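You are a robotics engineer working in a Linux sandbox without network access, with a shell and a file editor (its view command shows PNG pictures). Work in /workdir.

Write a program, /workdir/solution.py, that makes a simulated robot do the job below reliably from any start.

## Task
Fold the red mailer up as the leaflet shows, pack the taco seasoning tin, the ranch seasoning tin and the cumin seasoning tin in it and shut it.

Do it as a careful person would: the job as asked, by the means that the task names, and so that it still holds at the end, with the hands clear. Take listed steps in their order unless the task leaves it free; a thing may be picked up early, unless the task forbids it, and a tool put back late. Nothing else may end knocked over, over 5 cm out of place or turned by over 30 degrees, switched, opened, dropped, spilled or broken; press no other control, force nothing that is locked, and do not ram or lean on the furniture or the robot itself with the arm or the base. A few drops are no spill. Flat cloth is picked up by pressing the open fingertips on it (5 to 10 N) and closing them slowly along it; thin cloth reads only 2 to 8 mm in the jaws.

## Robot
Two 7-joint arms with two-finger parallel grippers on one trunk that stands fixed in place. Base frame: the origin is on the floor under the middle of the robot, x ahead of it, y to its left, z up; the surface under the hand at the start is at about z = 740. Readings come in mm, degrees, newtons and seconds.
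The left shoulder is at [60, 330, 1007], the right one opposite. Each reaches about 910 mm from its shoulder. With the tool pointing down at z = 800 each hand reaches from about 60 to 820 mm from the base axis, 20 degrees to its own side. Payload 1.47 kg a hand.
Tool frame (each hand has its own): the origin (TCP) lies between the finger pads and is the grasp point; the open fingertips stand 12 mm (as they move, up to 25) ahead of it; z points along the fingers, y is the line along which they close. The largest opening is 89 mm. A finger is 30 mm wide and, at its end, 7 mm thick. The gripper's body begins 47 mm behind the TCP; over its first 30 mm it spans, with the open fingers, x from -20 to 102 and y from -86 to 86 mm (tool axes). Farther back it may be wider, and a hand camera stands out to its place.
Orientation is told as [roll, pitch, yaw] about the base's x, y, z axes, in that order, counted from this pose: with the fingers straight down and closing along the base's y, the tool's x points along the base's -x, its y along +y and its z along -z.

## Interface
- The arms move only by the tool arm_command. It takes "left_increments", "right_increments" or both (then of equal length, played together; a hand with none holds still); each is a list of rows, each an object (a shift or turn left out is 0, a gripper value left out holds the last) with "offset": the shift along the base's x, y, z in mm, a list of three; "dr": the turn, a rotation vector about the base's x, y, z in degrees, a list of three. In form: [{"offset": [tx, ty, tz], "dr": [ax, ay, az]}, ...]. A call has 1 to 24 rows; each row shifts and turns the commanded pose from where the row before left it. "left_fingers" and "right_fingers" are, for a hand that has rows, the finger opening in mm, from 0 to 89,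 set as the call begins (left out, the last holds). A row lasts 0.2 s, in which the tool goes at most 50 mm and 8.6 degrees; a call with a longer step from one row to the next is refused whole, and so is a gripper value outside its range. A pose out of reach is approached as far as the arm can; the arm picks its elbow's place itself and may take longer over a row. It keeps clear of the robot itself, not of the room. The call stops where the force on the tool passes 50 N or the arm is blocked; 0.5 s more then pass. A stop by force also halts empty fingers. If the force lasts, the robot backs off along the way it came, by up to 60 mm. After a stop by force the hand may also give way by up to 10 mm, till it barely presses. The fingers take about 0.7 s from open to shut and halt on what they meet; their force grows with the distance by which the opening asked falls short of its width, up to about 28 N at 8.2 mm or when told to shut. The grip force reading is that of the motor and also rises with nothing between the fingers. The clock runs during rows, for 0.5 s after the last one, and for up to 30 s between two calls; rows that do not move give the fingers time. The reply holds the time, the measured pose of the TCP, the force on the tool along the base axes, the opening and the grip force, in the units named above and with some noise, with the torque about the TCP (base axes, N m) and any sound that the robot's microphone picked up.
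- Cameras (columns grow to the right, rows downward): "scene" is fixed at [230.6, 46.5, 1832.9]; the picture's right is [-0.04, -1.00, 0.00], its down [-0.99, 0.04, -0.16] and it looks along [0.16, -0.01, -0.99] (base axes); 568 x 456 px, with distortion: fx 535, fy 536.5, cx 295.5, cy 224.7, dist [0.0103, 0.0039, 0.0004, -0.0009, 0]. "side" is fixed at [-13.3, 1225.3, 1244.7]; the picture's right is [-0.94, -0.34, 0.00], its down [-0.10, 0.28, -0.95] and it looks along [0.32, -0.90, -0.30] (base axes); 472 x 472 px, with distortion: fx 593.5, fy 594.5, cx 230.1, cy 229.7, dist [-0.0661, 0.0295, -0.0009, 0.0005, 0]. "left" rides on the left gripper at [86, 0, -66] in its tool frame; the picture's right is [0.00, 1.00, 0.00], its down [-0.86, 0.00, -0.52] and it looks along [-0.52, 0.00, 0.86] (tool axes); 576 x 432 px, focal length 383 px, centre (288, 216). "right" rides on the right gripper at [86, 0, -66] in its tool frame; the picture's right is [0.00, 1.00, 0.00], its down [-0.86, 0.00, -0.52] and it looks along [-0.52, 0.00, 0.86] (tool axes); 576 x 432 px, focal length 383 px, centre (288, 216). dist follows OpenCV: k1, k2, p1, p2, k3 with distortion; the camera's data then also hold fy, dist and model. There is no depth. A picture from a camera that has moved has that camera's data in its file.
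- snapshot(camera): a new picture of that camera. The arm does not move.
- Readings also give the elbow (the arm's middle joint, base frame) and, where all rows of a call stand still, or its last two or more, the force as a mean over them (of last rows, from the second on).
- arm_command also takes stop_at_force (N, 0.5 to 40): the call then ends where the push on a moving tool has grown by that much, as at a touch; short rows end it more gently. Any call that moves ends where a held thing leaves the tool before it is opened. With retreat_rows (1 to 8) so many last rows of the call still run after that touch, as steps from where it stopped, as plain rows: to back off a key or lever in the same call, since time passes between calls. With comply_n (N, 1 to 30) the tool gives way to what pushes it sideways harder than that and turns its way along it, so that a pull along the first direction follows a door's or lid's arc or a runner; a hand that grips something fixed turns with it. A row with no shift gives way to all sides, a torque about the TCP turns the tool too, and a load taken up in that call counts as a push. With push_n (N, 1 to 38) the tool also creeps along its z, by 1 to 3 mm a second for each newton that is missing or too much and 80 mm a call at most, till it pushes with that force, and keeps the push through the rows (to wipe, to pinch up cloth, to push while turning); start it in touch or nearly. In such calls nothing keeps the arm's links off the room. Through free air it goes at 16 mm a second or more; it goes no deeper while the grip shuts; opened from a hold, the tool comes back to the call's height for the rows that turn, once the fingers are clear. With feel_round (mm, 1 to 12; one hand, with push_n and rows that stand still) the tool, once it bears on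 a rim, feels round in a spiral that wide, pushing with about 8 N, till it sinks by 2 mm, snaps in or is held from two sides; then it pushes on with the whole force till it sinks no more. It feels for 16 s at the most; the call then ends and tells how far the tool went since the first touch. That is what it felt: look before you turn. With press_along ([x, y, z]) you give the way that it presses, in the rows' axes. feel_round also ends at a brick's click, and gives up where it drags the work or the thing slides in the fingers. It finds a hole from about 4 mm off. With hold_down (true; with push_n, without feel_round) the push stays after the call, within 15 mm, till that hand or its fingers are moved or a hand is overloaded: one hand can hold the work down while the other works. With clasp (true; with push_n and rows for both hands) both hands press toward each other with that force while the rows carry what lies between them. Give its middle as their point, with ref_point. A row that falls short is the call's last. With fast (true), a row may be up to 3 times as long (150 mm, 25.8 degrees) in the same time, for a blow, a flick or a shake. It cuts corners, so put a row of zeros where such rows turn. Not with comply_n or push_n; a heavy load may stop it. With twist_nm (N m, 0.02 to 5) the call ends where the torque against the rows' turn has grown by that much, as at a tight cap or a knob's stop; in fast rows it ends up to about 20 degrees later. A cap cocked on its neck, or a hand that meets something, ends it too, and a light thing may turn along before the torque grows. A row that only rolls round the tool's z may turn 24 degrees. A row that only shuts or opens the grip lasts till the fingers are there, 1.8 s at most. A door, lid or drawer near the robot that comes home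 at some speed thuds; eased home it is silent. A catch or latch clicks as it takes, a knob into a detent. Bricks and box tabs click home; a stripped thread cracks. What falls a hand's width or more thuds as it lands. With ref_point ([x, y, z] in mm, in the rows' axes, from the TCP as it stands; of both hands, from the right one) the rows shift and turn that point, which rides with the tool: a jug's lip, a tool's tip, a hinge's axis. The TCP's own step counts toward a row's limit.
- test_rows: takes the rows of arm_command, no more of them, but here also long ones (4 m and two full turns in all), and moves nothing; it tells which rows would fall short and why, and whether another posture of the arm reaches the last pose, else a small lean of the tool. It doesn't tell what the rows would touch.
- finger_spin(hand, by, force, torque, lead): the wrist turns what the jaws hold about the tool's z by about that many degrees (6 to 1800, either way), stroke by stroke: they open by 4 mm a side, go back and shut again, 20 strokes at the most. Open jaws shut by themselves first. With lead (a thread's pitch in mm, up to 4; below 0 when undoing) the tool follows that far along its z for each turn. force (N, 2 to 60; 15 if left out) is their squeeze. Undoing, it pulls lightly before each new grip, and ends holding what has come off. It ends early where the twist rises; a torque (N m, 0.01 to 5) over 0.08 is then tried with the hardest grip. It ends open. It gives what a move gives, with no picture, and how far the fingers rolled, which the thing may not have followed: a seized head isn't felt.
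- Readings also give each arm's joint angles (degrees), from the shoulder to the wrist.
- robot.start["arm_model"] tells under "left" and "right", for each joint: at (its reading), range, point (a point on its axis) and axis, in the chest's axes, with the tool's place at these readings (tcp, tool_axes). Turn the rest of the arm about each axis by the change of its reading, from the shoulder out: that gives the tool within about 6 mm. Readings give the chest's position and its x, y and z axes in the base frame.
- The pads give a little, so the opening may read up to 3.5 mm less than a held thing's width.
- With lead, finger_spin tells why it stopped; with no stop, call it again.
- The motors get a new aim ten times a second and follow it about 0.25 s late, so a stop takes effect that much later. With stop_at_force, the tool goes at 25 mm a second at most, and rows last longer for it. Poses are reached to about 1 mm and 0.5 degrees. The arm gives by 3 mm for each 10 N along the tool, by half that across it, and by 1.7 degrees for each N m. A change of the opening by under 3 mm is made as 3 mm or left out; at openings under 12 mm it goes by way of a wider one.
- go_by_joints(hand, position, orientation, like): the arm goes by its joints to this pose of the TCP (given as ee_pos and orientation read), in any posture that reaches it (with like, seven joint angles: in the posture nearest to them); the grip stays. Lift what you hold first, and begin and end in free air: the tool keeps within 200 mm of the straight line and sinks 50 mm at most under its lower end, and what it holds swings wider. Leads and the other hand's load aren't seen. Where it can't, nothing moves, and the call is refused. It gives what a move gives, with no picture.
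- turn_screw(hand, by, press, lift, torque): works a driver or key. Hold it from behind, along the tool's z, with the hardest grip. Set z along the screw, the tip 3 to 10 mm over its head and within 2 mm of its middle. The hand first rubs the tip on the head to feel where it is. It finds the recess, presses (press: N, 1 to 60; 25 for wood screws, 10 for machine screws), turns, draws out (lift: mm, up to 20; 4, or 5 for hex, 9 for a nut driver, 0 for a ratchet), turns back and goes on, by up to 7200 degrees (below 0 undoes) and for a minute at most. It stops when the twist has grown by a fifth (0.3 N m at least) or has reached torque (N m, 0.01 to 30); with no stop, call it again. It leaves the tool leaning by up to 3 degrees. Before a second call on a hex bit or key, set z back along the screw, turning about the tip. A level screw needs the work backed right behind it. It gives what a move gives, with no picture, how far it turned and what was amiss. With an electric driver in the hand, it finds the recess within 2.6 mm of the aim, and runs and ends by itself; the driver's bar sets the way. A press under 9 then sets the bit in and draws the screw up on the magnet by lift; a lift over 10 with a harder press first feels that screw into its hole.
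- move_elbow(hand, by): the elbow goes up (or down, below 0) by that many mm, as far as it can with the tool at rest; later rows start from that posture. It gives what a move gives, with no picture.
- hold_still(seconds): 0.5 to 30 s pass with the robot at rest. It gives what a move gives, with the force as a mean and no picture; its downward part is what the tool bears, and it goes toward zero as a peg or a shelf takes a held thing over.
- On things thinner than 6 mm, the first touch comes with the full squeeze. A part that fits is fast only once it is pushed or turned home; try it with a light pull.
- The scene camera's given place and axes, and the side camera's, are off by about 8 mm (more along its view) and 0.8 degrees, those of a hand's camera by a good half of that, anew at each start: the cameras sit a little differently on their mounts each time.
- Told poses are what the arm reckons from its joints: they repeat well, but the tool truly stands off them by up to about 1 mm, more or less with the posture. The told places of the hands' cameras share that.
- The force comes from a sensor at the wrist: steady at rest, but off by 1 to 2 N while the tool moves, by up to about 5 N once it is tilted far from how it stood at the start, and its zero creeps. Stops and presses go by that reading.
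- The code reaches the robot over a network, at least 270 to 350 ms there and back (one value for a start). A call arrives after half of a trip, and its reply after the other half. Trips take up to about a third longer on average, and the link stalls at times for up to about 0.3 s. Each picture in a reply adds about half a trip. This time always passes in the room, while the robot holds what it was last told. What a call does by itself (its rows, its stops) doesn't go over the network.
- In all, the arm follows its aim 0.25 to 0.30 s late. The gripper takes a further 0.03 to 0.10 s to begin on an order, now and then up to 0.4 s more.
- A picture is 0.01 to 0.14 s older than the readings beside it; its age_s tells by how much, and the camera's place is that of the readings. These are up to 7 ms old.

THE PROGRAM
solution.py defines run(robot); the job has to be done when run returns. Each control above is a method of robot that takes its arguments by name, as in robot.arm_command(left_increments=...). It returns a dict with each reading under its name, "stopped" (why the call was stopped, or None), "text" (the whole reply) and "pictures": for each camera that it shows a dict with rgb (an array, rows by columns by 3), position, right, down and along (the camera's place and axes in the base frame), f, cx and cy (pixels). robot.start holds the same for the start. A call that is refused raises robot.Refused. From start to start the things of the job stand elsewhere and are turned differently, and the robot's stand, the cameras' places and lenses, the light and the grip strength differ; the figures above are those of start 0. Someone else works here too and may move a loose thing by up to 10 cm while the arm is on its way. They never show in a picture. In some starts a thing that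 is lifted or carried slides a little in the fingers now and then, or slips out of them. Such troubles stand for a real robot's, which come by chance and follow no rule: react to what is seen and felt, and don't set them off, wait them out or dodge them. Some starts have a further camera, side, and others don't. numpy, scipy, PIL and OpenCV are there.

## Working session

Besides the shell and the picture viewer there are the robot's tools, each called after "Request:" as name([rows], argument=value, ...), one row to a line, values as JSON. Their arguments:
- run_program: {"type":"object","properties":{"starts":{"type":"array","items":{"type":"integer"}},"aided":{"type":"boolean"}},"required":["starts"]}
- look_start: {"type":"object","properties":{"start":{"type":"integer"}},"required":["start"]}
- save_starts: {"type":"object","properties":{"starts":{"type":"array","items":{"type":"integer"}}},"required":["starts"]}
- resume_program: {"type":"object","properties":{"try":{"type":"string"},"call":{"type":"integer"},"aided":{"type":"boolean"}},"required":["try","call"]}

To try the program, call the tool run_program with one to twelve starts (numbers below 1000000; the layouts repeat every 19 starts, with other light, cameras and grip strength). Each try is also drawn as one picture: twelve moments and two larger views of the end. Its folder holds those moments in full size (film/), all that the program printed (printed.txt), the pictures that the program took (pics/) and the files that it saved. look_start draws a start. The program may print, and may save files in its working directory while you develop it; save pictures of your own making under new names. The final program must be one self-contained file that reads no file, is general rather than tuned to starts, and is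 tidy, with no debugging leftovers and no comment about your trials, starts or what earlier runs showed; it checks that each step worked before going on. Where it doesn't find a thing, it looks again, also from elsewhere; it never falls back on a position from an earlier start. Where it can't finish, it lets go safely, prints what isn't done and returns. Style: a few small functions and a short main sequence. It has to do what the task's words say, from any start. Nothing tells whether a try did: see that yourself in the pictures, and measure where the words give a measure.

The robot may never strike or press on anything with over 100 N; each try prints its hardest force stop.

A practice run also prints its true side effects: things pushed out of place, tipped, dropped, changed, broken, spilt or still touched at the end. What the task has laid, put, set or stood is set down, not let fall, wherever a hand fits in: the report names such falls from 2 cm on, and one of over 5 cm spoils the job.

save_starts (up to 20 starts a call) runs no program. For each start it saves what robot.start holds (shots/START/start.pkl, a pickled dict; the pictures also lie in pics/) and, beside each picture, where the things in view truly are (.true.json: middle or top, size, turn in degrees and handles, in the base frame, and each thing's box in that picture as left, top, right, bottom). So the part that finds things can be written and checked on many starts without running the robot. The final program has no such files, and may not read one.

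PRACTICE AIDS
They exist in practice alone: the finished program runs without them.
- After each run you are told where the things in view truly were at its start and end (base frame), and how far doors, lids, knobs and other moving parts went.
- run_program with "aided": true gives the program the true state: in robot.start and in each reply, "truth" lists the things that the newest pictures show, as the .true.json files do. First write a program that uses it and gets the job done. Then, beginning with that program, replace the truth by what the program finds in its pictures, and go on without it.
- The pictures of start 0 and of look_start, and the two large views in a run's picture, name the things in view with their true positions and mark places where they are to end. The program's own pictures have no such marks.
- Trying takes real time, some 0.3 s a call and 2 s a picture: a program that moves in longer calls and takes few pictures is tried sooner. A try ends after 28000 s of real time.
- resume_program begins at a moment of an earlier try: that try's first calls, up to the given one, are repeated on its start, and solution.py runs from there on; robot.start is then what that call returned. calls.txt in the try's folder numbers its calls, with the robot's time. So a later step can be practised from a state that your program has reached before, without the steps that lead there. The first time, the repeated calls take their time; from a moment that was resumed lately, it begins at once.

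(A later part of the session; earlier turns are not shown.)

```bash
cd /workdir; cat core.py
```

```text
"""Fold the red mailer up, pack the three seasoning tins in it and shut it.

Places on the mailer are given in its own frame: u to the right, v toward the lid, z above the table.
The left hand sees that frame mirrored, so for either hand +u is its own side.
A hand's pose is [x, y, z of the fingertips' middle, az, lean x, lean y]; az is the way its camera stands out.
"""
import re

import cv2
import numpy as np
from numpy.linalg import norm
from scipy.spatial import ConvexHull, cKDTree
from scipy.spatial.distance import cdist
from scipy.spatial.transform import Rotation

LEFT, RIGHT = -1, 1
NAME = {LEFT: 'left', RIGHT: 'right'}
X, Y, Z = np.eye(3)
DOWN = np.diag([-1., 1, -1])
TABLE = 740.
CARD, HINGE, HALF_V, WALL, LID = 3., 1.5, 61.5, 63., 119.6
TIN_RADIUS, TIN_HEIGHT = 23.5, 34.
TINS = {'taco': (22, 9, .52), 'ranch': (127, 22, .24), 'cumin': (45, 10, .5)}      # hue, its spread, least saturation
PAD = 15.5          # half a finger's width
STIFF = 2.          # N for each mm by which a hand gives way


class Failed(Exception):
    """The job cannot go on."""


class Stopped(Failed):
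    """A move was cut short."""


# ---------------------------------------------------------------- geometry

def vec(*a):
    return np.array(a, float)


def unit(v):
    return np.asarray(v, float) / norm(v)


def units(rows):
    return rows / (norm(rows, axis=1)[:, None] + 1e-12)


def turn(axis, deg):
    return Rotation.from_rotvec(unit(axis) * deg, degrees=True).as_matrix()


def cs(deg):
    return vec(np.cos(np.radians(deg)), np.sin(np.radians(deg)))


def heading(v):
    return np.degrees(np.arctan2(v[1], v[0]))


def wrap(deg, low=-180):
    return (deg - low) % 360 + low


def steps(a, b, size):
    return np.linspace(a, b, 1 + max(1, int(np.ceil(abs(b - a) / size))))[1:]


def tilt(lean):
    return Rotation.from_rotvec([-lean[1], lean[0], 0], degrees=True).as_matrix()


def tip_length(opening):
    return np.sqrt(55 ** 2 - (opening / 2 - 9) ** 2) - 30


def moved(q, d):
    return q + np.r_[d, 0, 0, 0]


def raised(q, dz):
    return moved(q, Z * dz)


def at_least(q, z):
    return raised(q, max(0, TABLE + z - q[2]))


class Frame:
    """A frame on the table."""

    def __init__(self, x, y, yaw, side=RIGHT):
        self.origin, self.yaw, self.side = vec(x, y, TABLE), yaw, side
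        self.axes = turn(Z, yaw) @ np.diag([side, 1, 1])

    def seen_by(self, hand):
        return Frame(*self.origin[:2], self.yaw, hand.side)

    def shifted(self, d):
        return Frame(*(self.origin + d)[:2], self.yaw)

    def point(self, p):
        return self.origin + np.asarray(p, float) @ self.axes.T

    def local(self, p):
        return (np.asarray(p, float) - self.origin) @ self.axes

    def pose(self, point, az=0, lean=(0, 0), spot=(0, 0, 0)):
        """The pose that puts a spot of the fingers (given on the upright hand, from the tips' middle) at a point."""
        az = self.yaw + (az if self.side == RIGHT else 180 - az)
        return np.r_[self.point(point - tilt(lean) @ spot), az, self.axes[:2, :2] @ lean]


# ---------------------------------------------------------------- the arms

class Hand:
    def __init__(self, bot, side):
        self.bot, self.side, self.name = bot, side, NAME[side]
        self.shoulder = vec(60, -330 * side, 1007)
        self.opening, self.zero = self.width(), self.read('wrist_force')
        self.anchor = None          # where the fingertips were last seen, while they hold the mailer
        self.carrying = False
        self.sync()

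    @property
    def other(self):
        return self.bot.left if self.side == RIGHT else self.bot.right

    @property
    def box(self):
        return self.bot.box.seen_by(self)

    def at(self, *place):
        return self.box.pose(*place)

    def read(self, what):
        return np.array(self.bot.last[f'{self.name}_{what}'], float)

    def width(self):
        return float(self.read('width'))

    def load(self):
        return self.read('wrist_force') - self.zero

    def measured(self):
        return self.read('ee_pos'), Rotation.from_euler('xyz', self.read('orientation'), degrees=True).as_matrix() @ DOWN

    def tip(self):
        p, R = self.measured()
        return p + R[:, 2] * tip_length(self.width())

    def here(self):
        """The aim at which the hand bears on nothing."""
        return np.r_[self.tip(), self.aim[3:]]

    def wound(self, q):
        """q with its az counted within the wrist's range, which ends where the camera faces the shoulder."""
        return np.r_[q[:3], wrap(q[3], heading(self.shoulder - q[:3]) % 360 - 360), q[4:]]

    def sync(self):
        self.sent = p, R = self.measured()
        up = -R[:, 2]
        lean = np.degrees(up[:2] / np.sinc(np.arccos(min(1, up[2])) / np.pi))
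        self.aim = self.wound(np.r_[p - up * tip_length(self.opening), heading(tilt(lean).T @ R[:, 0]), lean])

    def tcp(self, q):
        R = tilt(q[4:]) @ turn(Z, q[3] - 180) @ DOWN
        return q[:3] - R[:, 2] * tip_length(self.opening), R

    def row(self, q):
        (p0, R0), (p1, R1) = self.sent, self.tcp(q)
        self.sent, self.aim = (p1, R1), q
        return {'offset': (p1 - p0).tolist(), 'dr': Rotation.from_matrix(R1 @ R0.T).as_rotvec(degrees=True).tolist()}

    def path(self, poses, mm):
        out, q0, p0 = [], self.aim, self.sent[0]
        for q1 in map(self.wound, poses):
            p1, spin, lean = self.tcp(q1)[0], abs(q1[3] - q0[3]), norm(q1[4:] - q0[4:])
            angle = np.hypot(spin * 1.03, lean) + .25 * min(spin, lean)
            n = int(np.ceil(max(norm(p1 - p0) / mm, angle / 8, .5)))
            out += [q0 + (q1 - q0) * (k + 1) / n for k in range(n)]
            q0, p0 = q1, p1
        return out

    def go(self, *poses, **options):
        self.bot.go({self: poses}, **options)

    def free(self, *poses, **options):
        self.bot.free({self: poses}, **options)


class Bot:
    def __init__(self, robot):
        self.robot, self.last = robot, robot.start
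        self.hands = self.left, self.right = Hand(self, LEFT), Hand(self, RIGHT)
        self.eyes = Eyes(robot)
        self.box = self.place = self.edge = None          # the mailer's frame, where it is folded, the table's edge
        self.tins, self.clicks = {}, 0

    def go(self, goals, mm=40, opening=None, rest=0, **options):
        """Take the hands through their poses, in rows of so many mm, and rest for so many rows."""
        if opening is not None:
            for hand in goals:
                hand.opening = options[hand.name + '_fingers'] = float(opening)
        for _ in range(6):
            goals = self.play({hand: hand.path(poses, mm) for hand, poses in goals.items()}, rest, options)
            if not goals:
                return
        raise Stopped(self.last['stopped'])

    def play(self, paths, rest, options):
        """Send the rows. A panel that springs off a finger ends a call like a lost load: return what is then left."""
        aims, n = {hand: [hand.aim] for hand in self.hands}, max(map(len, paths.values())) + rest
        for first in range(0, n, 24):
            rows = {hand.name + '_increments': [hand.row(path[min(k, len(path) - 1)]) for k in range(first, min(n, first + 24))]
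                    for hand, path in paths.items()}
            self.last = self.robot.arm_command(**rows, **options)
            self.clicks += str(self.last.get('heard')).count('click')
            why = self.last['stopped']
            if why:
                for hand in self.hands:
                    hand.sync()
                if 'held thing' not in why or any(hand.carrying for hand in paths):
                    raise Stopped(why)
                row = re.search(r'row (\d+)', why)
                done = first + (int(row[1]) - 1 if row else 0)
                return {**aims, **{hand: path[min(done, len(path) - 1):] for hand, path in paths.items()}}
        return None

    def free(self, goals, rest=1, **options):
        """A move that ends in free air, where the aim can be checked and the force reading has its zero."""
        self.go(goals, rest=rest, **options)
        for hand, poses in goals.items():
            hand.sync()
            hand.zero, hand.anchor = hand.read('wrist_force'), None
            if norm(hand.aim[:3] - poses[-1][:3]) > 25:
                raise Stopped(f'the {hand.name} hand did not get where it was sent')

    def wait(self, seconds):
        self.last = self.robot.hold_still(seconds=seconds)

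    def follow(self):
        """The mailer has moved as the hands that hold it have."""
        holders = [hand for hand in self.hands if hand.anchor is not None]
        for hand in holders:
            self.box, hand.anchor = self.box.shifted((hand.tip() - hand.anchor) / len(holders)), hand.tip()
```

```bash
cd /workdir; cat eyes.py moves.py main.py dbg.py
```

```text
class Eyes:
    """The cameras, and what is known of the panels' angles."""
    DOUBT = {'scene': vec(8, 8, 14, .8, .8, .8), 'left': vec(4, 4, 6, .45, .45, .45), 'right': vec(4, 4, 6, .45, .45, .45)}
    SLACK = {'base': .05, 'front': 1.5, 'back': 1.5, 'lid': 3, 'tuck': 3, 'ear': 2, 'wing': 2, 'wall': .5, 'top': .5, 'flap': .5}

    def __init__(self, robot):
        self.robot, self.shape, self.gains = robot, Shape(), {}
        self.errors = {camera: np.zeros(6) for camera in self.DOUBT}
        self.angles = dict.fromkeys(self.shape.names, 0.)

    def view(self, camera):
        picture = self.robot.snapshot(camera=camera)['pictures'][camera]
        return View(picture, self.gains.setdefault(camera, white_balance(picture)), self.errors[camera])

    def views(self):
        return [self.view(camera) for camera in self.DOUBT]

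    def panels(self, hand, angles):
        """The angles by their panels' full names; a panel of which there are two is that on the hand's side."""
        return {part if part in self.angles else f'{hand.name} {part}'.replace('_', ' '): a for part, a in angles.items()}

    def expect(self, hand, **angles):
        self.angles.update(self.panels(hand, angles))

    def find_blank(self, views, calibrate=False):
        """The flat blank's frame, wherever it lies. The first view is the scene camera's."""
        flat = np.zeros(len(self.angles))
        state = search(self.shape, views[0], np.r_[450, 0, 0, flat], 250, range(0, 360, 6))
        errors = [(self.errors[camera], doubt) for camera, doubt in self.DOUBT.items()] if calibrate else []
        state, length = fit(self.shape, views, state, np.r_[30, 30, 10, flat + .01], (30, 24, 16, 10, 7, 5, 3.5, 2.5, 2, 2), errors)
        return Frame(*state[:3]) if length > 400 else None

    def track(self, box, checked, loose):
        """Fit the mailer near box, its checked panels as expected or as they were. A loose one may have been moved."""
        slack = 1 if any(self.angles.values()) or checked else .05
        doubt = np.r_[4, 4, 2, [15 if name in checked else self.SLACK[name.split()[-1]] * slack for name in self.angles]]
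        expected, before = (np.r_[box.origin[:2], box.yaw, [*a.values()]] for a in ({**self.angles, **checked}, self.angles))
        views, guesses = self.views(), [(1, expected)]
        if (expected != before).any():
            guesses.append((.97, before))
        if loose:
            guesses.append((.9, search(self.shape, views[0], expected, 160, range(-48, 49, 6))))
        fits = [(trust, *fit(self.shape, views, guess, doubt)) for trust, guess in guesses]
        _, state, length = max(fits, key=lambda f: f[0] * f[2])
        tracked(self, views, guesses, doubt, fits, state, checked)
        if length < 250:
            return None
        self.angles.update({name: a for name, a in zip(self.angles, state[3:]) if name in checked})
        return Frame(*state[:3])


def look(hand, **expected):
    """Update the mailer's place, and measure the panels that are named with their expected angles."""
    bot, checked = hand.bot, hand.bot.eyes.panels(hand, expected)
    idle = {h: [h.aim] for h in bot.hands if h.anchor is None}
    bot.follow()
    box = bot.eyes.track(bot.box, checked, len(idle) == 2)
    if not box and idle:
        bot.free({h: [at_least(raised(h.aim, 60), 200)] for h in idle})
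        box = bot.eyes.track(bot.box, checked, len(idle) == 2)
        bot.free(idle)
    if not box and len(idle) == 2:
        raise Failed('the mailer is not to be seen')
    bot.box = box or bot.box
    return vec(*[bot.eyes.angles[name] for name in checked])


# ---------------------------------------------------------------- ways of moving and touching

def lookout(hand, az=0):
    return Frame(380, 0, -90, hand.side).pose((330, 0, 260), az)


def park(*hands, az=0):
    away = {h: [at_least(h.aim, 200), lookout(h, az)] for h in hands if norm(h.aim - h.wound(lookout(h, az))) > 10}
    if away:
        hands[0].bot.free(away)


def travel(hand, q, z, opening):
    hand.free(at_least(hand.aim, z), at_least(q, z), raised(q, 8), q, opening=opening)


def bearing(hand, newton):
    """The shift of aim that makes a hand bear straight down with so much more force."""
    return -(Z + .3 * unit((hand.aim[:3] - hand.shoulder) * [1, 1, 0])) * newton / STIFF


def press(hands, newton, gap=5):
    """Bear on the card that lies gap below the fingertips."""
    bot = hands[0].bot
    bot.go({h: [raised(h.aim, -gap), moved(raised(h.aim, -gap), bearing(h, .9 * newton))] for h in hands}, 4, rest=1)
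    for _ in range(3):
        miss = {h: h.load() - Z * newton for h in hands}
        if all(np.abs(m).max() < 3 + .05 * newton for m in miss.values()):
            break
        bot.go({h: [moved(h.aim, bearing(h, -miss[h][2]) + miss[h] * [1, 1, 0] / STIFF)] for h in hands}, 4, rest=1)
    log('press', *hands)


def settle(hand, newton):
    """Make a gripping hand hold the mailer down with this force."""
    for _ in range(3):
        miss = hand.load() - Z * newton
        if np.abs(miss).max() < 2.5:
            break
        hand.go(moved(hand.aim, miss / STIFF * [.8, .8, 1]), mm=4, rest=1)
        log('settle', hand, hand.other)
    if hand.anchor is None:
        hand.anchor = hand.tip()


def let_up(hands, height):
    hands[0].bot.free({h: [h.here(), raised(h.here(), 4), raised(h.here(), height)] for h in hands}, mm=25)


def let_go(hand):
    hand.free(hand.here(), hand.here(), raised(hand.here(), 90), opening=max(36, hand.opening))


def shut_on_card(hand, least=1.5, most=6):
    hand.go(hand.aim, opening=0, rest=2)
    log('shut %.1f' % hand.width(), hand, hand.other)
    return least < hand.width() < most


def hold(hand, spot, az, newton, z, lean=0, opening=0):
    """Hold the flat card down at a spot, and see that the mailer lies where it was thought to."""
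    travel(hand, hand.at((*spot, 8 + lean / 10), az, (lean, 0)), z, opening)
    press([hand], newton)
    look(hand)
    hand.anchor = hand.tip()
    return norm(hand.box.local(hand.tip())[:2] - spot) < 12


def bite(hand, q, way, newton, holder=None):
    """Push the shut fingers' narrow side against the edge of a flat panel, so that friction can lift it.
    They would just touch it at q. Returns by how much the aim then leads q, or None if no edge was met."""
    travel(hand, moved(q, Z * 4 - way * 8), 50, 0)
    hand.go(raised(hand.aim, -5), moved(hand.aim, way * 5 - Z * 5), mm=3)
    ahead, brace = 2 + newton / STIFF, {holder: [moved(holder.aim, -way * newton / 2 / STIFF)]} if holder else {}
    for _ in range(7):
        hand.bot.go({hand: [moved(hand.aim, way * ahead + Z * (hand.load()[2] - 1.5) / STIFF)], **brace}, 3, rest=1)
        log('push', hand, hand.other)
        ahead, brace = (newton + .4 * max(0, hand.load()[2]) + hand.load() @ way) / STIFF, {}
        if (hand.tip() - q[:3]) @ way > 9:
            return None
        if ahead < .8 and hand.load()[2] < 6:
            break
    return (hand.aim - q)[:3]


def insist(step, hand, **expected):
    """Do a step until it reports no fault, and the panels named are seen to be bent about as far as expected."""
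    for _ in range(3):
        try:
            worked = step(hand) is not False
        except Stopped as why:
            print(f'{step.__name__}: {why}')
            let_go(hand)
            worked = False
        if expected:
            worked = (look(hand, **expected) > vec(*expected.values()) - 13).all()
        log('== %s %s' % (step.__name__, worked), hand, hand.other)
        if worked:
            return
    raise Failed(f'{step.__name__} did not work with the {hand.name} hand')


# ---------------------------------------------------------------- the job

def fold_mailer(left, right):
    insist(crease_back, right, base=27, back=27)
    insist(fold_front, right, front=62)
    insist(fold_back, right, back=75)
    insist(grip_front, right)
    insist(fold_ears, left)
    insist(pull_ears_down, left)
    insist(fold_ears, right)
    insist(lean_lid, right)
    square_walls(right)
    fold_side(left)
    clamp_side(left)
    fold_side(right)
    let_go(left)
    let_go(right)


def shut_mailer(left, right):
    insist(pinch_tuck, left)
    insist(fold_wing, right, wing=90)
    let_go(left)
    park(left)
    right.free(right.at((200, 60, 270)))
    insist(pinch_tuck, right)
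    insist(fold_wing, left, wing=90)
    hold_side(left)
    fold_tuck(right)
    insist(shut_lid, right)


def withdraw(bot):
    """Set down what is carried, let go and take the hands clear."""
    for hand in bot.hands:
        try:
            if hand.carrying:
                lower(hand, np.r_[hand.aim[:2], TABLE + 16, hand.aim[3:]])
                hand.go(hand.here(), opening=60, rest=2)
            if hand.aim[2] < TABLE + 240:
                let_go(hand)
            park(hand)
        except (Failed, bot.robot.Refused) as why:
            print(f'The {hand.name} hand is not clear: {why}')


def run(robot):
    bot, undone = Bot(robot), 'folded, packed or shut'
    try:
        unwind(bot)
        survey(bot)
        for name in TINS:
            move_tin(bot, name, to_the_side, clear_of_work)
        park(*bot.hands)
        fold_mailer(*bot.hands)
        undone = 'packed or shut'
        for name in TINS:
            move_tin(bot, name, into_the_box, in_the_box)
        undone = 'shut'
        park(bot.right)
        shut_mailer(*bot.hands)
        print('The mailer is folded, packed and shut.')
    except (Failed, robot.Refused) as why:
        print(f'The mailer is not {undone}: {why}')
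    withdraw(bot)
    ended(bot)


# ---- debugging aids
import pickle, traceback
D = dict(n=0, tr={}, seen={}, bot=None, looks=[], states={}, fallback=True)
SHORT = {'back wall': 'B', 'front wall': 'F', 'lid': 'Lid', 'tuck flap': 'T', 'outer wall': 'o', 'wall top': 't', 'inner wall': 'i', 'back ear': 'be', 'front ear': 'fe', 'lid wing': 'w'}
TRUE = {'front': 'front wall', 'back': 'back wall', 'lid': 'lid', 'tuck': 'tuck flap', 'wing': 'lid wing', 'flap': 'inner wall', 'wall': 'outer wall', 'top': 'wall top'}
class Proxy:
    def __init__(s, r): s.r, s.start, s.Refused = r, r.start, r.Refused; D['tr'] = {t['name']: t for t in r.start.get('truth', [])}
    def __getattr__(s, name):
        def call(**k):
            D['n'] += 1
            r = getattr(s.r, name)(**k); D['t'] = r.get('t', D.get('t', 0))
            tr = {t['name']: t for t in r.get('truth', [])}
            if name == 'snapshot': r['pictures'][k['camera']]['call'] = D['n']; D['seen'].update(tr); D['tr'].update(tr); return r
            D['seen'] = dict(tr); D['tr'] = tr or D['tr']
            x = [l for l in r['text'].split('\n') if l and 'joints allow' not in l and not l.startswith(('t:', 'left_', 'right_', 'chest', 'truth', 'stops so far'))]
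            if x: print('   TEXT', D['n'], ' | '.join(x)[:200])
            return r
        return call
_init = Bot.__init__
def _bot(s, robot): _init(s, Proxy(robot)); D['bot'] = s
Bot.__init__ = _bot
def fmt(v, n=1): return '(' + ','.join('%.*f' % (n, x) for x in v) + ')'
def true_frame():
    m = D['tr'].get('red mailer')
    return m and Frame(*(np.array(m['centre'][:2]) - 61.5 * (1 - cs(m['tilt'])[0]) * cs(m['yaw'] + 90)), m['yaw'])
def keep():
    b = D['bot']; F = lambda f: f and (*f.origin[:2].tolist(), float(f.yaw))
    D['states'][D['n']] = dict(box=F(b.box), place=F(b.place), edge=b.edge, tins={k: v.tolist() for k, v in b.tins.items()}, angles={k: float(v) for k, v in b.eyes.angles.items()},
        errors={k: v.tolist() for k, v in b.eyes.errors.items()}, gains={k: v.tolist() for k, v in b.eyes.gains.items()},
        hands=[dict(opening=h.opening, aim=h.aim.tolist(), zero=h.zero.tolist(), anchor=None if h.anchor is None else h.anchor.tolist()) for h in b.hands])
    pickle.dump((D['states'], D['looks']), open('dbg.pkl', 'wb'))
def restore(b, s):
    b.box, b.place, b.edge, b.tins = Frame(*s['box']), Frame(*s['place']), s['edge'], {k: vec(*v) for k, v in s['tins'].items()}
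    b.eyes.angles.update(s['angles']); b.eyes.errors = {k: vec(*v) for k, v in s['errors'].items()}; b.eyes.gains = {k: np.float32(v) for k, v in s['gains'].items()}
    for h, d in zip(b.hands, s['hands']):
        h.opening, h.aim, h.zero, h.anchor = d['opening'], vec(*d['aim']), vec(*d['zero']), d['anchor'] and vec(*d['anchor']); h.sent = h.tcp(h.aim)
def log(tag, *hands):
    b = D['bot']; B = b.box; o = []
    for n, t in sorted(D['tr'].items()):
        if 'now' in t and abs(t['now']) > 1:
            n = n[11:]; p = ''
            for k in ('left ', 'right '):
                if n.startswith(k): p = k[0].upper(); n = n[len(k):]
            o.append(f"{p}{SHORT[n]}={t['now']:.0f}")
    T = true_frame()
    if T and B:
        d = B.local(T.origin)
        if abs(d).max() > 1.5 or abs(wrap(T.yaw - B.yaw)) > .9: o.append('box%s/%.0f' % (fmt(d[:2], 0), wrap(T.yaw - B.yaw)))
        if D['tr']['red mailer']['tilt']: o.append('tilt%s' % D['tr']['red mailer']['tilt'])
    for h in b.hands:
        q = h.read('joint angles')
        if abs(q[6]) > 166 or abs(q[5]) < 6 or q[3] > 172 or abs(q[4]) > 160: o.append(h.name[0] + 'q' + fmt(q, 0))
    print(D['n'], '%.0fs' % D.get('t', 0), tag, *[f"{h.name[0].upper()}{fmt(B.local(h.tip()))}F{fmt(h.load() @ B.axes)}" for h in hands], *o, flush=True)
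    keep()
def tracked(eyes, views, guesses, doubt, fits, state, checked):
    names = list(eyes.angles); T = true_frame(); P = Frame(*guesses[0][1][:3]); o = []
    D['looks'].append(dict(calls=[v.picture.get('call') for v in views], guesses=guesses, doubt=doubt, state=state.copy(), checked=checked, truth=dict(D['tr']),
                           errors={k: v.copy() for k, v in eyes.errors.items()}, gains=eyes.gains))
    for k in checked:
        i = 3 + names.index(k); w = k.split(); t = D['tr'].get('red mailer ' + ' '.join(w[:-1] + [TRUE.get(w[-1], w[-1])]), {}).get('now')
        if k == 'base' and T: t = D['tr']['red mailer']['tilt']
        o.append('%s=%.0f/%s' % (k, state[i], t))
        if t is not None and abs(t - state[i]) > 8:
            o.append('BADANGLE')
            if D['fallback']: state[i] = t
    moved_by = fmt([*P.local(vec(*state[:2], TABLE))[:2], wrap(state[2] - P.yaw)]); at = fmt(state[:3])
    if T:
        e = np.r_[T.local(vec(*state[:2], TABLE))[:2], wrap(state[2] - T.yaw)]; o.append('err' + fmt(e))
        if abs(e[:2]).max() > 2.5 or abs(e[2]) > 1.5:
            o.append('BADPOSE')
            if D['fallback']: state[:3] = *T.origin[:2], T.yaw
    print(D['n'], '  look', at, 'by', moved_by, 'len', fmt([f[2] for f in fits], 0), *o, flush=True)
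def found(bot, name, share):
    t = D['tr'].get(name + ' seasoning tin')
    print(D['n'], '  tin', name, fmt(bot.tins[name], 0), '%.2f' % share, t and 'err' + fmt(bot.tins[name] - t['centre'][:2]), flush=True); keep()
def surveyed(bot, views):
    T = true_frame()
    print(D['n'], '%.0fs' % D['t'], 'survey', fmt([*bot.box.origin[:2], bot.box.yaw]), T and 'err' + fmt([*T.local(bot.box.origin)[:2], wrap(bot.box.yaw - T.yaw)]), 'edge', bot.edge, *[k[0] + fmt(v) for k, v in bot.eyes.errors.items()], *[fmt(h.read('joint angles'), 0) for h in bot.hands])
def ended(bot):
    bot.eyes.views()
    if bot.box: log('end', *bot.hands)
```

```bash
cd /workdir; cat fold.py sides.py
```

```text
# ---------------------------------------------------------------- front and back wall
# Card springs back by about half of a bend, so each crease is bent well past where it is to stay.

def crease_back(hand, newton=9):
    """Hold the back wall down and tip the base up about their crease. It stays bent, with the front in the air."""
    bot, holder = hand.bot, hand.other
    flat = bot.eyes.angles['base'] < 4
    if holder.anchor is not None:
        let_up([holder], 50)
    if flat:
        lay_out(bot)
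    bot.free({hand: [at_least(hand.aim, 60), hand.at((150, 0, 60), 270), hand.at((26, -146, 50), 270)],
              holder: [holder.at((150, 60, 60), 90), holder.at((100, 98, 50), 90)]}, opening=0)
    if not hold(holder, (0, 98), 90, 26, 30, lean=16):
        return False

    def edge(a):
        (c, s), lean = cs(a), np.interp(a, [22, 60], [0, 28])
        v = HALF_V - 186 * c - np.interp(a, [25, 50], [0, newton / STIFF]) - 14 * np.tan(np.radians(lean))
        return hand.at((26, v, 186 * s - np.interp(a, [0, 25, 55], [0, 3, 14])), 270, (0, -lean), (0, PAD, 0))
    lead = bite(hand, edge(0), hand.box.axes @ Y, newton, holder)
    if lead is None and flat:
        return False
    lead = hand.box.axes @ Y * 5 if lead is None else lead
    hand.go(*[moved(edge(a), lead) for a in np.r_[steps(0, 10, 1), steps(10, 76, 2.8)]])
    log('lifted', hand, holder)
    hand.free(*map(edge, steps(76, 38, 5.5)), moved(edge(38), hand.box.axes @ Y * -50), mm=20)


def fold_front(hand):
    """With one hand as a ramp under the front wall, press the base flat with the other; then bend the wall over."""
    holder = hand.other

    def ramp(v, z, u=26):
        return hand.at((u, v, z), 270, (0, -32), (0, PAD, 0))

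    def behind(a):
        (c, s), r = cs(a), np.interp(a, [35, 75], [WALL, WALL - 12])
        v = -HALF_V - r * c - HINGE * s + np.interp(a, [35, 60], [6, 0])
        z = HINGE + r * s - np.interp(a, [35, 60], [12, 0]) + np.interp(a, [100, 135], [0, 9])
        return ramp(v, z, np.interp(a, [60, 120], [26, 70]))
    hand.free(ramp(-150, 100), ramp(-140, 24), ramp(-107, 24))
    let_up([holder], 50)
    holder.free(holder.at((-12, 15, 55), 15), holder.at((-12, 15, 42), 15))
    holder.go(holder.at((-12, 15, 28), 15), holder.at((-12, 10, 8), 15), mm=4)
    press([holder], 23)
    holder.anchor = holder.tip()
    hand.bot.eyes.expect(hand, base=0)
    hand.go(*map(behind, steps(35, 126, 7)), mm=15, rest=3)
    log('front', hand, holder)
    hand.free(*map(behind, steps(126, 50, 15)), ramp(-125, 60, 70), hand.at((130, -90, 130), 270), hand.at((280, 100, 130), 250))


def fold_back(hand):
    """Hold a side flap down, swing the lid up and press the back wall far over the base."""
    holder = hand.other

    def edge(a):
        (c, s), r = cs(a), np.interp(a, [80, 105], [242, 228])
        return hand.at((72, HALF_V + r * c + 9, r * s - np.interp(a, [25, 60, 90, 120], [24, 12, 8, -12])), 0, (40, 0))

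    def face(r, a):
        c, s = cs(a)
        return hand.at((70, HALF_V + r * c + HINGE * s, HINGE + r * s - HINGE * c), 0, (0, 18), (0, -6, 0))
    hand.free(hand.at((280, 130, 130), 0), hand.at((260, 200, 110), 0, (40, 0)))
    let_up([holder], 90)
    if not hold(holder, (213, 0), 0, 24, 90, opening=80):
        return False
    hand.free(moved(edge(22), hand.box.axes @ (110, 8, 0)), moved(edge(22), hand.box.axes @ (0, 8, 0)))
    over = [face(170, 122), face(110, 121), face(60, 120)]
    hand.go(*map(edge, steps(22, 124, 6)), *over, *[face(60, a) for a in steps(120, 143, 5)], mm=28, rest=1)
    hand.bot.wait(10)
    log('back max', hand, holder)
    hand.free(*over[::-1], *map(edge, steps(124, 70, 8)), hand.at((230, 130, 190), 0, (30, 0)), mm=32)


def grip_front(hand):
    """Take the front wall upright between the fingers: that holds the mailer while the other hand is busy."""
    way = (200, -75, 130), (70, -75, 100), (70, -75, 40), (70, -HALF_V, 26)
    hand.free(*[hand.at(point, 0, (10, 0)) for point in way], opening=70)
    if not shut_on_card(hand):
        let_go(hand)
        look(hand)
        return False
    hand.anchor = hand.tip()
    hand.bot.eyes.expect(hand, front=90)
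    let_up([hand.other], 50)
    look(hand)


# ---------------------------------------------------------------- ears

def sweep_ear(hand, before, way, after):
    """Push an ear round. Each place is u, v, z and the hand's lean outward and backward."""
    before, way, after = ([hand.at(place[:3], 0, place[3:]) for place in part] for part in (before, way, after))
    hand.free(*before, way[0], opening=0)
    hand.go(*way[1:], mm=13, rest=8)
    log('ear', hand, hand.other)
    hand.free(*way[-2:3:-1], *after, mm=25)


def fold_ears(hand):
    """Turn both ears of this side in. How far the back one can go depends on how upright its wall stands."""
    upright = hand.bot.eyes.angles['back'] > 85
    behind = 90 if upright else 112
    back = [(163, behind, 24, 36, 0), (161, 66, 22, 36, 0), (153, 44, 20, 36, 0), (136, 25, 18, 32, 0), (112, 13, 16, 20, 0)]
    if upright:
        back += [(96, 10, 14, 8, -3), (80, 12, 13, 0, -6), (68, 24, 12, 0, -12), (66, 42, 12, 0, -20)]
    else:
        back += [(98, 8, 14, 8, 0), (88, 6, 14, 0, 0)]
    sweep_ear(hand, [(215, 20, 60, 20, 0), (220, behind, 34, 36, 0)], back, [(150, -5, 30, 15, 0)])
    front = [(142, -92, 20, 0, 0), (142, -62, 18, 0, 0), (136, -40, 16, 0, 0), (118, -28, 14, 0, 0),
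             (100, -24, 14, 0, 6), (84, -27, 13, 0, 12), (68, -38.5, 12, 0, 18)]
    sweep_ear(hand, [(185, -40, 40, 0, 0), (185, -92, 24, 0, 0)], front, [(150, -10, 30, 0, 0)])
    hand.bot.eyes.expect(hand, front_ear=90, back_ear=90 if upright else 65)


def pull_ears_down(hand):
    """Pinch the tips of both ears and draw them down to the floor, which pulls both walls upright."""
    def at(u, v, z, az=270):
        return hand.at((u, v, z), az, (0, -4))
    hand.free(at(270, -20, 70, 0), at(270, -20, 90, 180), at(170, -10, 105, 245), at(100, 5, 105), opening=0)
    hand.free(at(100, 5, 30), opening=76)
    if not shut_on_card(hand):
        let_go(hand)
        return False
    hand.go(moved(at(100, 3, 8), bearing(hand, 20) * [1, 1, 0]), mm=4, rest=1)
    for _ in range(6):
        height = hand.tip()[2]
        hand.go(raised(hand.aim, -4), rest=1)
        log('pulled %.1f' % hand.width(), hand, hand.other)
        if height - hand.tip()[2] < 1.6 or hand.load()[2] > 36:
            break
    settle(hand, 14)
    hand.bot.eyes.expect(hand, front=92, back=92, back_ear=90)
    let_go(hand.other)
    hand.other.free(hand.other.at((215, -50, 115), 0, (10, 0)))
    look(hand)


def lean_lid(hand):
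    """Bend the lid back a little, so that its wings keep clear of the side flaps."""
    def at(u, v, z):
        return hand.at((u, v, z), 270, (0, -25))
    hand.free(at_least(hand.aim, 100), hand.at((190, -40, 120), 0), hand.at((190, -40, 120), 180), at(120, 0, 125), at(66, 35, 125), opening=0)
    hand.go(at(66, 60, 122), at(66, 82, 116), mm=15, rest=2)
    hand.free(at(66, 30, 125), hand.at((50, 0, 100), 270))
    return bool(look(hand, lid=-12) < -4)


def square_walls(hand):
    """Drawn right down, the ears pull the walls in under the side wall's top. Hold the floor down while the other
    hand eases them up by a little, then take over with a pinch on the ears of this side, fingertips on the floor."""
    holder = hand.other
    travel(hand, hand.at((18, 0, 9), 270), 90, 0)
    press([hand], 26)
    settle(holder, 2)
    height = holder.tip()[2] + 2.5
    for _ in range(5):
        if height - holder.tip()[2] < .3:
            break
        holder.go(raised(holder.aim, height - holder.tip()[2] + max(0, holder.load()[2] + 3.5) / STIFF), mm=2, rest=1)
        log('eased', hand, holder)
    holder.go(raised(holder.aim, (holder.load()[2] - 3) / STIFF), mm=3, rest=1)
    let_up([hand], 80)
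    hand.bot.eyes.expect(hand, front=89.5, back=89.5)
    look(hand)
    hand.free(*[hand.at((100, 0, z), 270) for z in (82, 30, 7)], opening=44)
    hand.go(hand.at((100, 0, 1.5), 270), opening=20, mm=2, rest=2)
    if not shut_on_card(hand):
        raise Failed('the ears were missed')
    settle(hand, 20)


def finish_ear(hand):
    """Let the ears go and bend the back one right over, so that it stays inside the side wall's crease."""
    way = [hand.at((u, v, z), 270, (0, -lean)) for u, v, z, lean in
           ((100, 6, 16, 3), (85, 11, 16, 4), (68, 9, 15, 5), (54, 16, 14, 9), (43, 25, 13, 14), (41, 31.5, 12, 17), (72, 9, 85, 4))]
    hand.free(hand.here(), way[0], opening=30, rest=2)
    hand.go(*way[1:6], mm=12, rest=8)
    log('ear', hand, hand.other)
    hand.free(*way[4:1:-1], way[6], mm=25)


# ---------------------------------------------------------------- side walls
# Each side is an outer wall, a narrow top and a flap, which rolls over the ears and clicks into the floor.

def corner(hand, u, z, lean=0):
    """The pose that puts the inner corner of the shut fingers at u, z."""
    return hand.at((u, -8, z), 180, (lean, 0), (-PAD, 0, 0))


def peel_flap(hand, newton=10):
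    """Lift the flap's edge off the table by friction, so that a finger can get under it."""
    bot = hand.bot
    settle(hand.other, 20)
    hand.free(at_least(hand.aim, 90), hand.at((262, -8, 90), 180), opening=0)
    look(hand)
    if bite(hand, corner(hand, 235, 0), -hand.box.axes @ X, newton) is not None:
        bot.follow()
        bot.box = bot.box.shifted(hand.box.axes @ X * np.clip(hand.box.local(hand.tip())[0] - PAD - 234.3, -3, 3))
        ahead, _, up = (hand.aim - corner(hand, 235, 0))[:3] @ hand.box.axes

        def edge(a):
            c, s = cs(a)
            return corner(hand, 170 + (65 + ahead) * c, (65 - newton / STIFF * min(1, a / 45)) * s + up * c)
        hand.go(*map(edge, np.r_[steps(0, 12, 3), steps(12, 44, 4), steps(44, 56, 6)]), rest=1)
        log('peeled', hand, hand.other)
    hand.free(corner(hand, 222, 62), corner(hand, 246, 45, 10), corner(hand, 246, 11, 18), mm=25)
    bot.follow()
    felt = bot.box
    lifted = look(hand, flap=21) > 9
    bot.box = felt
    return bool(lifted)


def lift_side(hand):
    """Get under the flap and swing the whole side up, so that the outer wall stays off the table."""
    def arc(a):
        (c, s), r = cs(a), np.interp(a, [28, 90], [114, 100])
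        return corner(hand, 103.3 + r * c, HINGE + r * s, np.interp(a, [28, 50, 80, 95], [45, 32, 10, 0]))
    scoop = (228, 12, 20), (223, 19, 30), (219, 28, 38), (213, 41, 45), (204, 56, 45)
    hand.go(*[corner(hand, *place) for place in scoop], mm=10)
    hand.go(*map(arc, steps(28, 84, 7)), rest=1)
    log('rising', hand, hand.other)
    hand.free(*map(arc, steps(84, 42, 14)), corner(hand, 215, 50, 38), corner(hand, 205, 23, 37), mm=28)
    log('round', hand, hand.other)


def crease_top(hand):
    """Stand the outer wall against the ears and bend its top over them."""
    hand.bot.follow()
    way = (174, 30, 38), (168, 41, 36), (157, 55, 32), (141, 67, 28), (122, 75, 25), (103, 76.5, 25)
    hand.go(*[corner(hand, *place) for place in way], mm=12)
    log('up', hand, hand.other)
    hand.bot.follow()
    hand.go(corner(hand, 88, 76, 28), hand.at((91, -8, 61), 180, (30, 0)), mm=5, rest=1)
    log('crease', hand, hand.other)
    hand.bot.follow()
    way = (97, 68, 180, 15), (94, 70, 180, 0), (90, 70, 225, 0), (88, 70, 270, 0)
    hand.go(*[hand.at((u, -8, z), az, (lean, 0)) for u, z, az, lean in way], mm=5, rest=1)
    log('crease', hand, hand.other)


def work(hand, opening, *way):
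    """A move in touch with the side wall, which may end early where that resists."""
    try:
        hand.go(*way, opening=opening, mm=8, rest=3 if opening < 12 else 1)
    except Stopped as why:
        print(f'side wall: {why}')
    log('roll %.1f' % hand.width(), hand, hand.other)


def roll_flap(hand):
    """Come down astride the wall and close the fingers by stages, which rolls the flap down inside it."""
    hand.bot.follow()
    for opening, way in ((76, [(88, 73), (92, 74), (95, 74), (95, 74), (95, 54)]), (52, [(83, 54), (83, 46), (89, 38)]),
                         (40, [(89, 38), (91, 28), (94, 24)]), (26, [(94, 24), (97, 24)]), (0, [(100, 24)])):
        work(hand, opening, *[hand.at((u, -8, z), 270) for u, z in way])


def click_flap(hand):
    """Bear on the wall's top with the palm, and squeeze, till both tabs have clicked into the floor."""
    bot = hand.bot
    bot.follow()
    bot.clicks = 0
    work(hand, 15, *[hand.at((99.5, 8, z), 270, (0, -27)) for z in (22, 14)])
    for newton in (21, 23, 27, 31):
        for _ in range(5):
            miss = newton - hand.load()[2]
            if miss < 3 or bot.clicks >= 2:
                break
            work(hand, 15, moved(hand.aim, bearing(hand, min(miss, 12)) * ([1, 1, 1] if hand.load()[2] > 6 else Z)))
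        if bot.clicks < 2:
            work(hand, 0, hand.aim)
            work(hand, 15, hand.aim)
    hand.free(hand.here(), hand.at((100, 0, 30), 270), opening=22)
    return bot.clicks >= 2


def lock_side(hand):
    settle(hand.other, 20)
    if hand.box.local(hand.tip())[0] < 190:
        hand.free(at_least(hand.aim, 120), hand.at((250, -8, 120), 180), corner(hand, 246, 45, 20), corner(hand, 205, 23, 37), opening=0)
    crease_top(hand)
    roll_flap(hand)
    if not click_flap(hand):
        let_go(hand)
        return False
    hand.bot.eyes.expect(hand, wall=90, top=90, flap=90)


def clamp_side(hand):
    """Take over the hold, astride the locked wall."""
    hand.bot.follow()
    hand.go(hand.at((100, 0, 7), 270))
    hand.go(hand.at((100, 0, 1.5), 270), opening=18, mm=2, rest=2)
    if not shut_on_card(hand, 6, 13):
        raise Failed(f'the {hand.name} side wall did not stay locked')
    settle(hand, 20)
    look(hand)


def fold_side(hand):
    insist(finish_ear, hand)
    insist(peel_flap, hand)
    lift_side(hand)
    insist(lock_side, hand)
```

```bash
cd /workdir; cat prep.py lid.py
```

```text
# ---------------------------------------------------------------- the tins

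def find_tin(bot, name, views):
    """Note where a tin stands. If the views don't show it well, look from elsewhere."""
    for az in (0, -50, 215, 120, None):
        share, xy = max(spot_tin(view, name, bot.edge) for view in views)
        if share > .6:
            bot.tins[name] = vec(*xy)
            found(bot, name, share)
            return
        if az is not None:
            park(*bot.hands, az=az)
            views = bot.eyes.views()
    raise Failed(f'the {name} tin was not found')


def room(bot, name, points):
    """How far the points are from the other tins."""
    return cdist(points, [xy for other, xy in bot.tins.items() if other != name]).min()


def reach(hand, xy, z, lean, swing=50):
    """A pose over xy with the camera turned toward the robot and the hand leaning that way, clear of the lid."""
    az = heading(hand.shoulder[:2] - xy) - swing * hand.side
    return np.r_[xy, TABLE + z, az, lean * cs(az)]


def astride_tin(hand, name, xy, lean):
    poses = [reach(hand, xy, 16, lean, swing) for swing in (50, 80, 110, 140)]
    return max(poses, key=lambda q: min(52, room(hand.bot, name, xy + np.outer([-42, 42], cs(q[3] + 90)))))


def round_mailer(hand, q, z, lean):
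    """The way to q at a height, out along the hand's own side of the mailer."""
    place = hand.bot.place.seen_by(hand)
    corners = [place.point(np.maximum(place.local(p[:3]), (300, -999, 0))) for p in (hand.aim, q)]
    return [at_least(hand.aim, z), *[reach(hand, p[:2], z, lean) for p in corners], at_least(q, z)]


def lower(hand, q):
    """Go down to q, gently. Returns by how much the hand fell short of it."""
    try:
        hand.go(q, mm=5, rest=1, stop_at_force=14)
    except Stopped as why:
        if 'held thing' in str(why):
            raise
    return hand.tip()[2] - q[2]


def pick_up(bot, name):
    """Take a tin with the hand on its side. Returns that hand and its lean."""
    for _ in range(5):
        hand = bot.left if bot.tins[name][1] > 0 else bot.right
        lean = np.interp(norm(hand.shoulder[:2] - bot.tins[name]), [690, 760], [12, 22])
        park(hand.other)
        hand.free(*round_mailer(hand, astride_tin(hand, name, bot.tins[name], lean), 110, lean), opening=76)
        find_tin(bot, name, [bot.eyes.view(hand.name)])
        if norm(hand.aim[:2] - bot.tins[name]) > 25:
            continue
        grasp = astride_tin(hand, name, bot.tins[name], lean)
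        hand.free(at_least(grasp, 60), at_least(grasp, 44))
        if lower(hand, grasp) < 6:
            hand.go(grasp, opening=0, rest=3)
            log('tin %.1f' % hand.width(), hand)
            if 38 < hand.width() < 50:
                hand.carrying = True
                return hand, lean
        hand.free(hand.here(), hand.here(), at_least(hand.here(), 110), opening=76)
    raise Failed(f'the {name} tin could not be picked up')


def set_down(hand, q, opening):
    hand.free(raised(q, 12))
    short = lower(hand, q)
    log('tin down %.1f' % hand.width(), hand)
    if short > 15:
        raise Stopped('something is in the way of the tin')
    hand.go(hand.here(), opening=opening, rest=2)


def to_the_side(hand, name, lean):
    bot, place = hand.bot, hand.bot.place.seen_by(hand)
    spots = [place.point((u, v, 0))[:2] for u, v in ((430, 20), (430, 115), (345, 235), (430, -60), (430, 210), (345, 330))]
    xy = max(spots, key=lambda xy: min(85, room(bot, name, [xy])) * clear_of_work(bot, xy))
    q = astride_tin(hand, name, xy, lean)
    hand.free(raised(hand.aim, 45), raised(q, 45))
    set_down(hand, raised(q, .5), 70)


def into_the_box(hand, name, lean):
    bot = hand.bot
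    hand.free(*round_mailer(hand, reach(hand, hand.at((190, -20, 0))[:2], 98, lean), 61, lean))
    look(hand)
    spot = max(((-36, 26, 19.5), (36, 26, 19.5), (0, -19, 19.5)), key=lambda p: min(54, room(bot, name, [bot.box.point(p)[:2]])))
    q = hand.at(np.multiply(spot, (hand.side, 1, 1)), 270, (0, -lean))
    hand.free(at_least(q, 98))
    if hand.width() < 30:
        raise Stopped('the tin has left the fingers')
    set_down(hand, q, 55)


def in_the_box(bot, xy):
    return (np.abs(bot.box.local(np.r_[xy, TABLE])[:2]) < (95, 60)).all()


def move_tin(bot, name, carry, arrived):
    """Carry a tin till it is seen to have arrived; one that slips out is looked for and taken again."""
    for _ in range(5):
        if arrived(bot, bot.tins[name]):
            return
        hand, lean = pick_up(bot, name)
        try:
            carry(hand, name, lean)
        except Stopped as why:
            print(f'{name} tin: {why}')
            bot.wait(.5)
            if hand.width() > 30:
                raise
        hand.carrying = False
        hand.free(at_least(hand.aim, 135), opening=max(55, hand.opening))
        find_tin(bot, name, [bot.eyes.view(hand.name)])
    raise Failed(f'the {name} tin did not get to its place')


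# ---------------------------------------------------------------- finding the things and making room

MIDDLE = vec(0, 53, 0)          # of the flat blank


def unwind(bot):
    """Bring both arms into a plain posture, with room for the wrists to turn either way."""
    for hand in (bot.right, bot.left):
        q = lookout(hand, 225)
        try:
            bot.last = bot.robot.go_by_joints(hand=hand.name, position=hand.tcp(q)[0].tolist(), like=[0, -31, 0, 138, 0, 73, -135],
                                              orientation=[0, 0, float(wrap(q[3] - 180))])
            hand.sync()
        except bot.robot.Refused as why:
            log('refused %s' % why)
            park(hand, az=225)


def survey(bot):
    """Find the blank, the table's edge and the tins. Views of the blank from all round give the cameras' errors."""
    eyes = bot.eyes
    for _ in range(3):
        park(*bot.hands, az=225)
        views = eyes.views()
        first = eyes.find_blank(views[:1])
        above = Frame(*np.clip(first.point(MIDDLE)[:2] if first else (450, 0), (400, -60), (500, 60)), -90)
        for way in ([((130, -90, 170), 250)], [((200, 0, 200), 160), ((130, 110, 170), 70)]):
            bot.free({hand: [above.seen_by(hand).pose(*place) for place in way] for hand in bot.hands})
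            views += [eyes.view(hand.name) for hand in bot.hands]
        park(*bot.hands)
        views = eyes.views() + views
        last = eyes.find_blank(views[:1])
        if first and last and norm(first.point(MIDDLE) - last.point(MIDDLE)) < 8 and abs(wrap(first.yaw - last.yaw)) < 2:
            bot.box = eyes.find_blank(views, calibrate=True)
            break
    if not bot.box:
        raise Failed('the blank was not found')
    bot.edge = table_edge(views, bot.box.origin[0] - 60)
    bot.place = Frame(min(bot.edge + 165, 445), 0, -90)
    surveyed(bot, views)
    for name in TINS:
        find_tin(bot, name, views)


def between(a, b, share):
    yaw = a.yaw + share * wrap(b.yaw - a.yaw)
    return Frame(*(a.point(MIDDLE) * (1 - share) + b.point(MIDDLE) * share - turn(Z, yaw) @ MIDDLE)[:2], yaw)


def next_stop(bot, box):
    """Where the next pull is to take the blank. Wide turns are made where there is most room."""
    angle, pivot = wrap(bot.place.yaw - box.yaw), vec(np.clip(bot.edge + 218, 432, 500), 0, TABLE)
    if abs(angle) < 45:
        return bot.place
    yaw = box.yaw + 45 * np.sign(angle) * (norm(box.point(MIDDLE) - pivot) < 40)
    return Frame(*(pivot - turn(Z, yaw) @ MIDDLE)[:2], yaw)


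def clear_of_work(bot, xy):
    """Is a tin at xy out of the way of the blank and of the hands that fold it, and within easy reach?"""
    box, swept = bot.box, []
    for _ in range(60):
        swept.append(box.point(bot.eyes.shape.edges[::6, 0])[:, :2])
        box = between(box, next_stop(bot, box), .25)
    u, v = abs(xy[1]), xy[0] - bot.place.origin[0]
    beside = (u > 400 or v > 185) and (u > 205 or v > 350)
    return beside and np.hypot(u - 330, xy[0] - 60) < 690 and cdist([xy], np.concatenate(swept)).min() > 55


def drag(bot, goal):
    """Pull the flat blank along under the fingertips of both hands. They slip a little, so they go a little farther."""
    box = bot.box
    angle = wrap(goal.yaw - box.yaw)

    def spot(hand, share):
        az = -90 * hand.side + angle * (share - .5)
        return np.r_[between(box, goal, share).point((0, 25, 0)) + np.r_[130 * cs(az), 0], az + 30 * hand.side, 0, 0]
    bot.free({h: [at_least(h.aim, 50), raised(spot(h, 0), 50)] for h in bot.hands}, opening=0, rest=2)
    look(bot.right)
    if norm(bot.box.origin - box.origin) > 15 or abs(wrap(bot.box.yaw - box.yaw)) > 8:
        return
    bot.free({h: [raised(spot(h, 0), 8)] for h in bot.hands})
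    shares = steps(0, 1.2, 1 / max(abs(angle) / 4, norm(goal.origin - box.origin) / 12, 2))
    try:
        press(bot.hands, 6)
        bot.go({h: [h.aim + spot(h, share) - spot(h, 0) for share in shares] for h in bot.hands}, rest=1)
    except Stopped as why:
        print(f'drag: {why}')
    let_up(bot.hands, 50)
    look(bot.right)


def lay_out(bot):
    """Lay the blank square in front of the robot, its lid away from it."""
    for _ in range(16):
        if norm(bot.box.origin - bot.place.origin) < 15 and abs(wrap(bot.box.yaw - bot.place.yaw)) < 3.5:
            return
        drag(bot, next_stop(bot, bot.box))
    raise Failed('the blank could not be laid square')


# ---------------------------------------------------------------- the lid
# Its angle counts from upright toward shut, the tuck flap's from in line with the lid.

def on_lid(lid, s, off=0, tuck=0, r=0):
    """The v, z of a point s along the lid and r along the tuck flap, off their outer side."""
    (c, sn), (c2, sn2) = cs(lid), cs(lid + tuck)
    return vec(HALF_V - s * sn - r * sn2 + off * c2, HINGE + WALL + s * c + r * c2 + off * sn2)


def tuck_pose(hand, lid, tuck, r=10):
    return hand.at((20, *on_lid(lid, LID, 0, tuck, r)), 180, (0, -lid - tuck))


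def pinch_tuck(hand):
    """Hold the lid upright by its tuck flap."""
    eyes = hand.bot.eyes
    hand.free(at_least(hand.aim, 270), hand.at((20, 80, 270), 180), opening=76)
    lid, = look(hand, lid=eyes.angles['lid'])
    hand.free(*[hand.at((20, on_lid(lid, 145)[0], z), 180) for z in (270, 200)])
    hand.free(tuck_pose(hand, 0, 0), opening=30)
    if not shut_on_card(hand):
        let_go(hand)
        return False
    hand.anchor = hand.tip()
    eyes.expect(hand, lid=-4)
    look(hand)


def fold_wing(hand):
    """Sweep the wing round with one finger and pinch it flat on the lid."""
    def at(u, ahead):
        return hand.at((u, HALF_V + 18 - ahead, 140), 0, (50, 0))
    hand.free(hand.at((200, -20, 150), 0, (25, 0)), at(195, -32), at(136, -28), opening=36)
    hand.go(at(132, 0), at(126, 18), at(112, 28), at(92, 28), at(62, 28), at(62, 21), mm=12, rest=1)
    hand.go(hand.aim, opening=12, rest=4)
    log('wing pinched %.1f' % hand.width(), hand, hand.other)
    hand.free(at(62, 21), at(62, 28), at(100, 28), at(160, 28), hand.at((220, -20, 150), 0, (25, 0)), opening=36, mm=20)


def fingertip(hand, u, z):
    """Shut fingers that lean far out to their side, so that the other hand has room."""
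    return hand.at((u, -25, z), 90, (40, 0), (7, 0, 0))


def hold_side(hand):
    hand.free(fingertip(hand, 170, 110), fingertip(hand, 101.5, 85), fingertip(hand, 101.5, 71), opening=0)
    press([hand], 16)
    hand.anchor = hand.tip()


def fold_tuck(hand):
    way = [tuck_pose(hand, *angles) for angles in ((-10, 20), (-20, 40), (-30, 60), (-38, 80), (-42, 93), (-46, 106))]
    hand.go(*way, mm=12, rest=2)
    log('tuck', hand, hand.other)
    hand.go(*[tuck_pose(hand, *angles) for angles in ((-38, 90), (-30, 72), (-22, 55))], mm=12)
    hand.free(hand.aim, tuck_pose(hand, -22, 55, 75), opening=30)
    if look(hand, lid=-18, tuck=52)[1] < 25:
        raise Failed('the tuck flap did not stay bent')


def tuck_in(hand, opening=74):
    """Bring the lid down with the rear finger, while the front one bends the tuck flap in behind the front wall."""
    def by_rear(lid, s, lean, off=HINGE):
        return hand.at((25, *(on_lid(lid, s, off) + opening / 2 * cs(-lean) * [-1, -1])), 0, (0, lean))

    def astride(lid, tuck, r):
        front = on_lid(lid, LID, HINGE, tuck, r)
        along, across = (front - on_lid(lid, 0, HINGE)) @ turn(Z, lid + 90)[:2, :2]
        s = along - np.sqrt(opening ** 2 - across ** 2)
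        return by_rear(lid, s, -heading(on_lid(lid, s, HINGE) - front))
    behind = by_rear(-25, 108, 0, 13)
    hand.free(at_least(hand.aim, 250), raised(behind, 85), behind, opening=opening)
    down = [by_rear(a, 108, np.interp(a, [-5, 25], [0, 25])) for a in (-20, -10, 0, 10, 20)]
    hand.go(*down, by_rear(30, 100, 25), by_rear(38, 90, 22), mm=10)
    for way in (((42, 58, 50), (43, 70, 48), (44, 82, 46), (45, 94, 44), (46, 100, 42), (48, 107, 40)), ((56, 107, 40), (64, 107, 39), (71, 106, 33))):
        hand.go(*[astride(*place) for place in way], mm=10, rest=1)
        log('lid', hand, hand.other)


def shut_lid(hand):
    """Once the tuck flap's end is inside, the other hand takes the lid over and presses it home."""
    bot, helper = hand.bot, hand.other
    if helper.anchor is None:
        hold_side(helper)
    tuck_in(hand)
    bot.follow()
    helper.free(helper.here(), raised(helper.here(), 5), fingertip(helper, 105, 128), fingertip(helper, 62, 126), mm=25)
    helper.go(fingertip(helper, 62, 96), mm=5, rest=1)
    log('taken', hand, helper)
    hand.free(hand.aim, hand.aim, raised(hand.aim, 80), hand.at((200, -20, 170)), opening=89, mm=20)
    log('clear', hand, helper)
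    helper.go(fingertip(helper, 62, 71), mm=4, rest=1)
    log('down', hand, helper)
    press([helper], 14)
    bot.wait(5)
    let_up([helper], 40)
    helper.free(helper.at((220, -20, 170)))
    return bool(look(hand, lid=90, tuck=90)[0] > 82)
```

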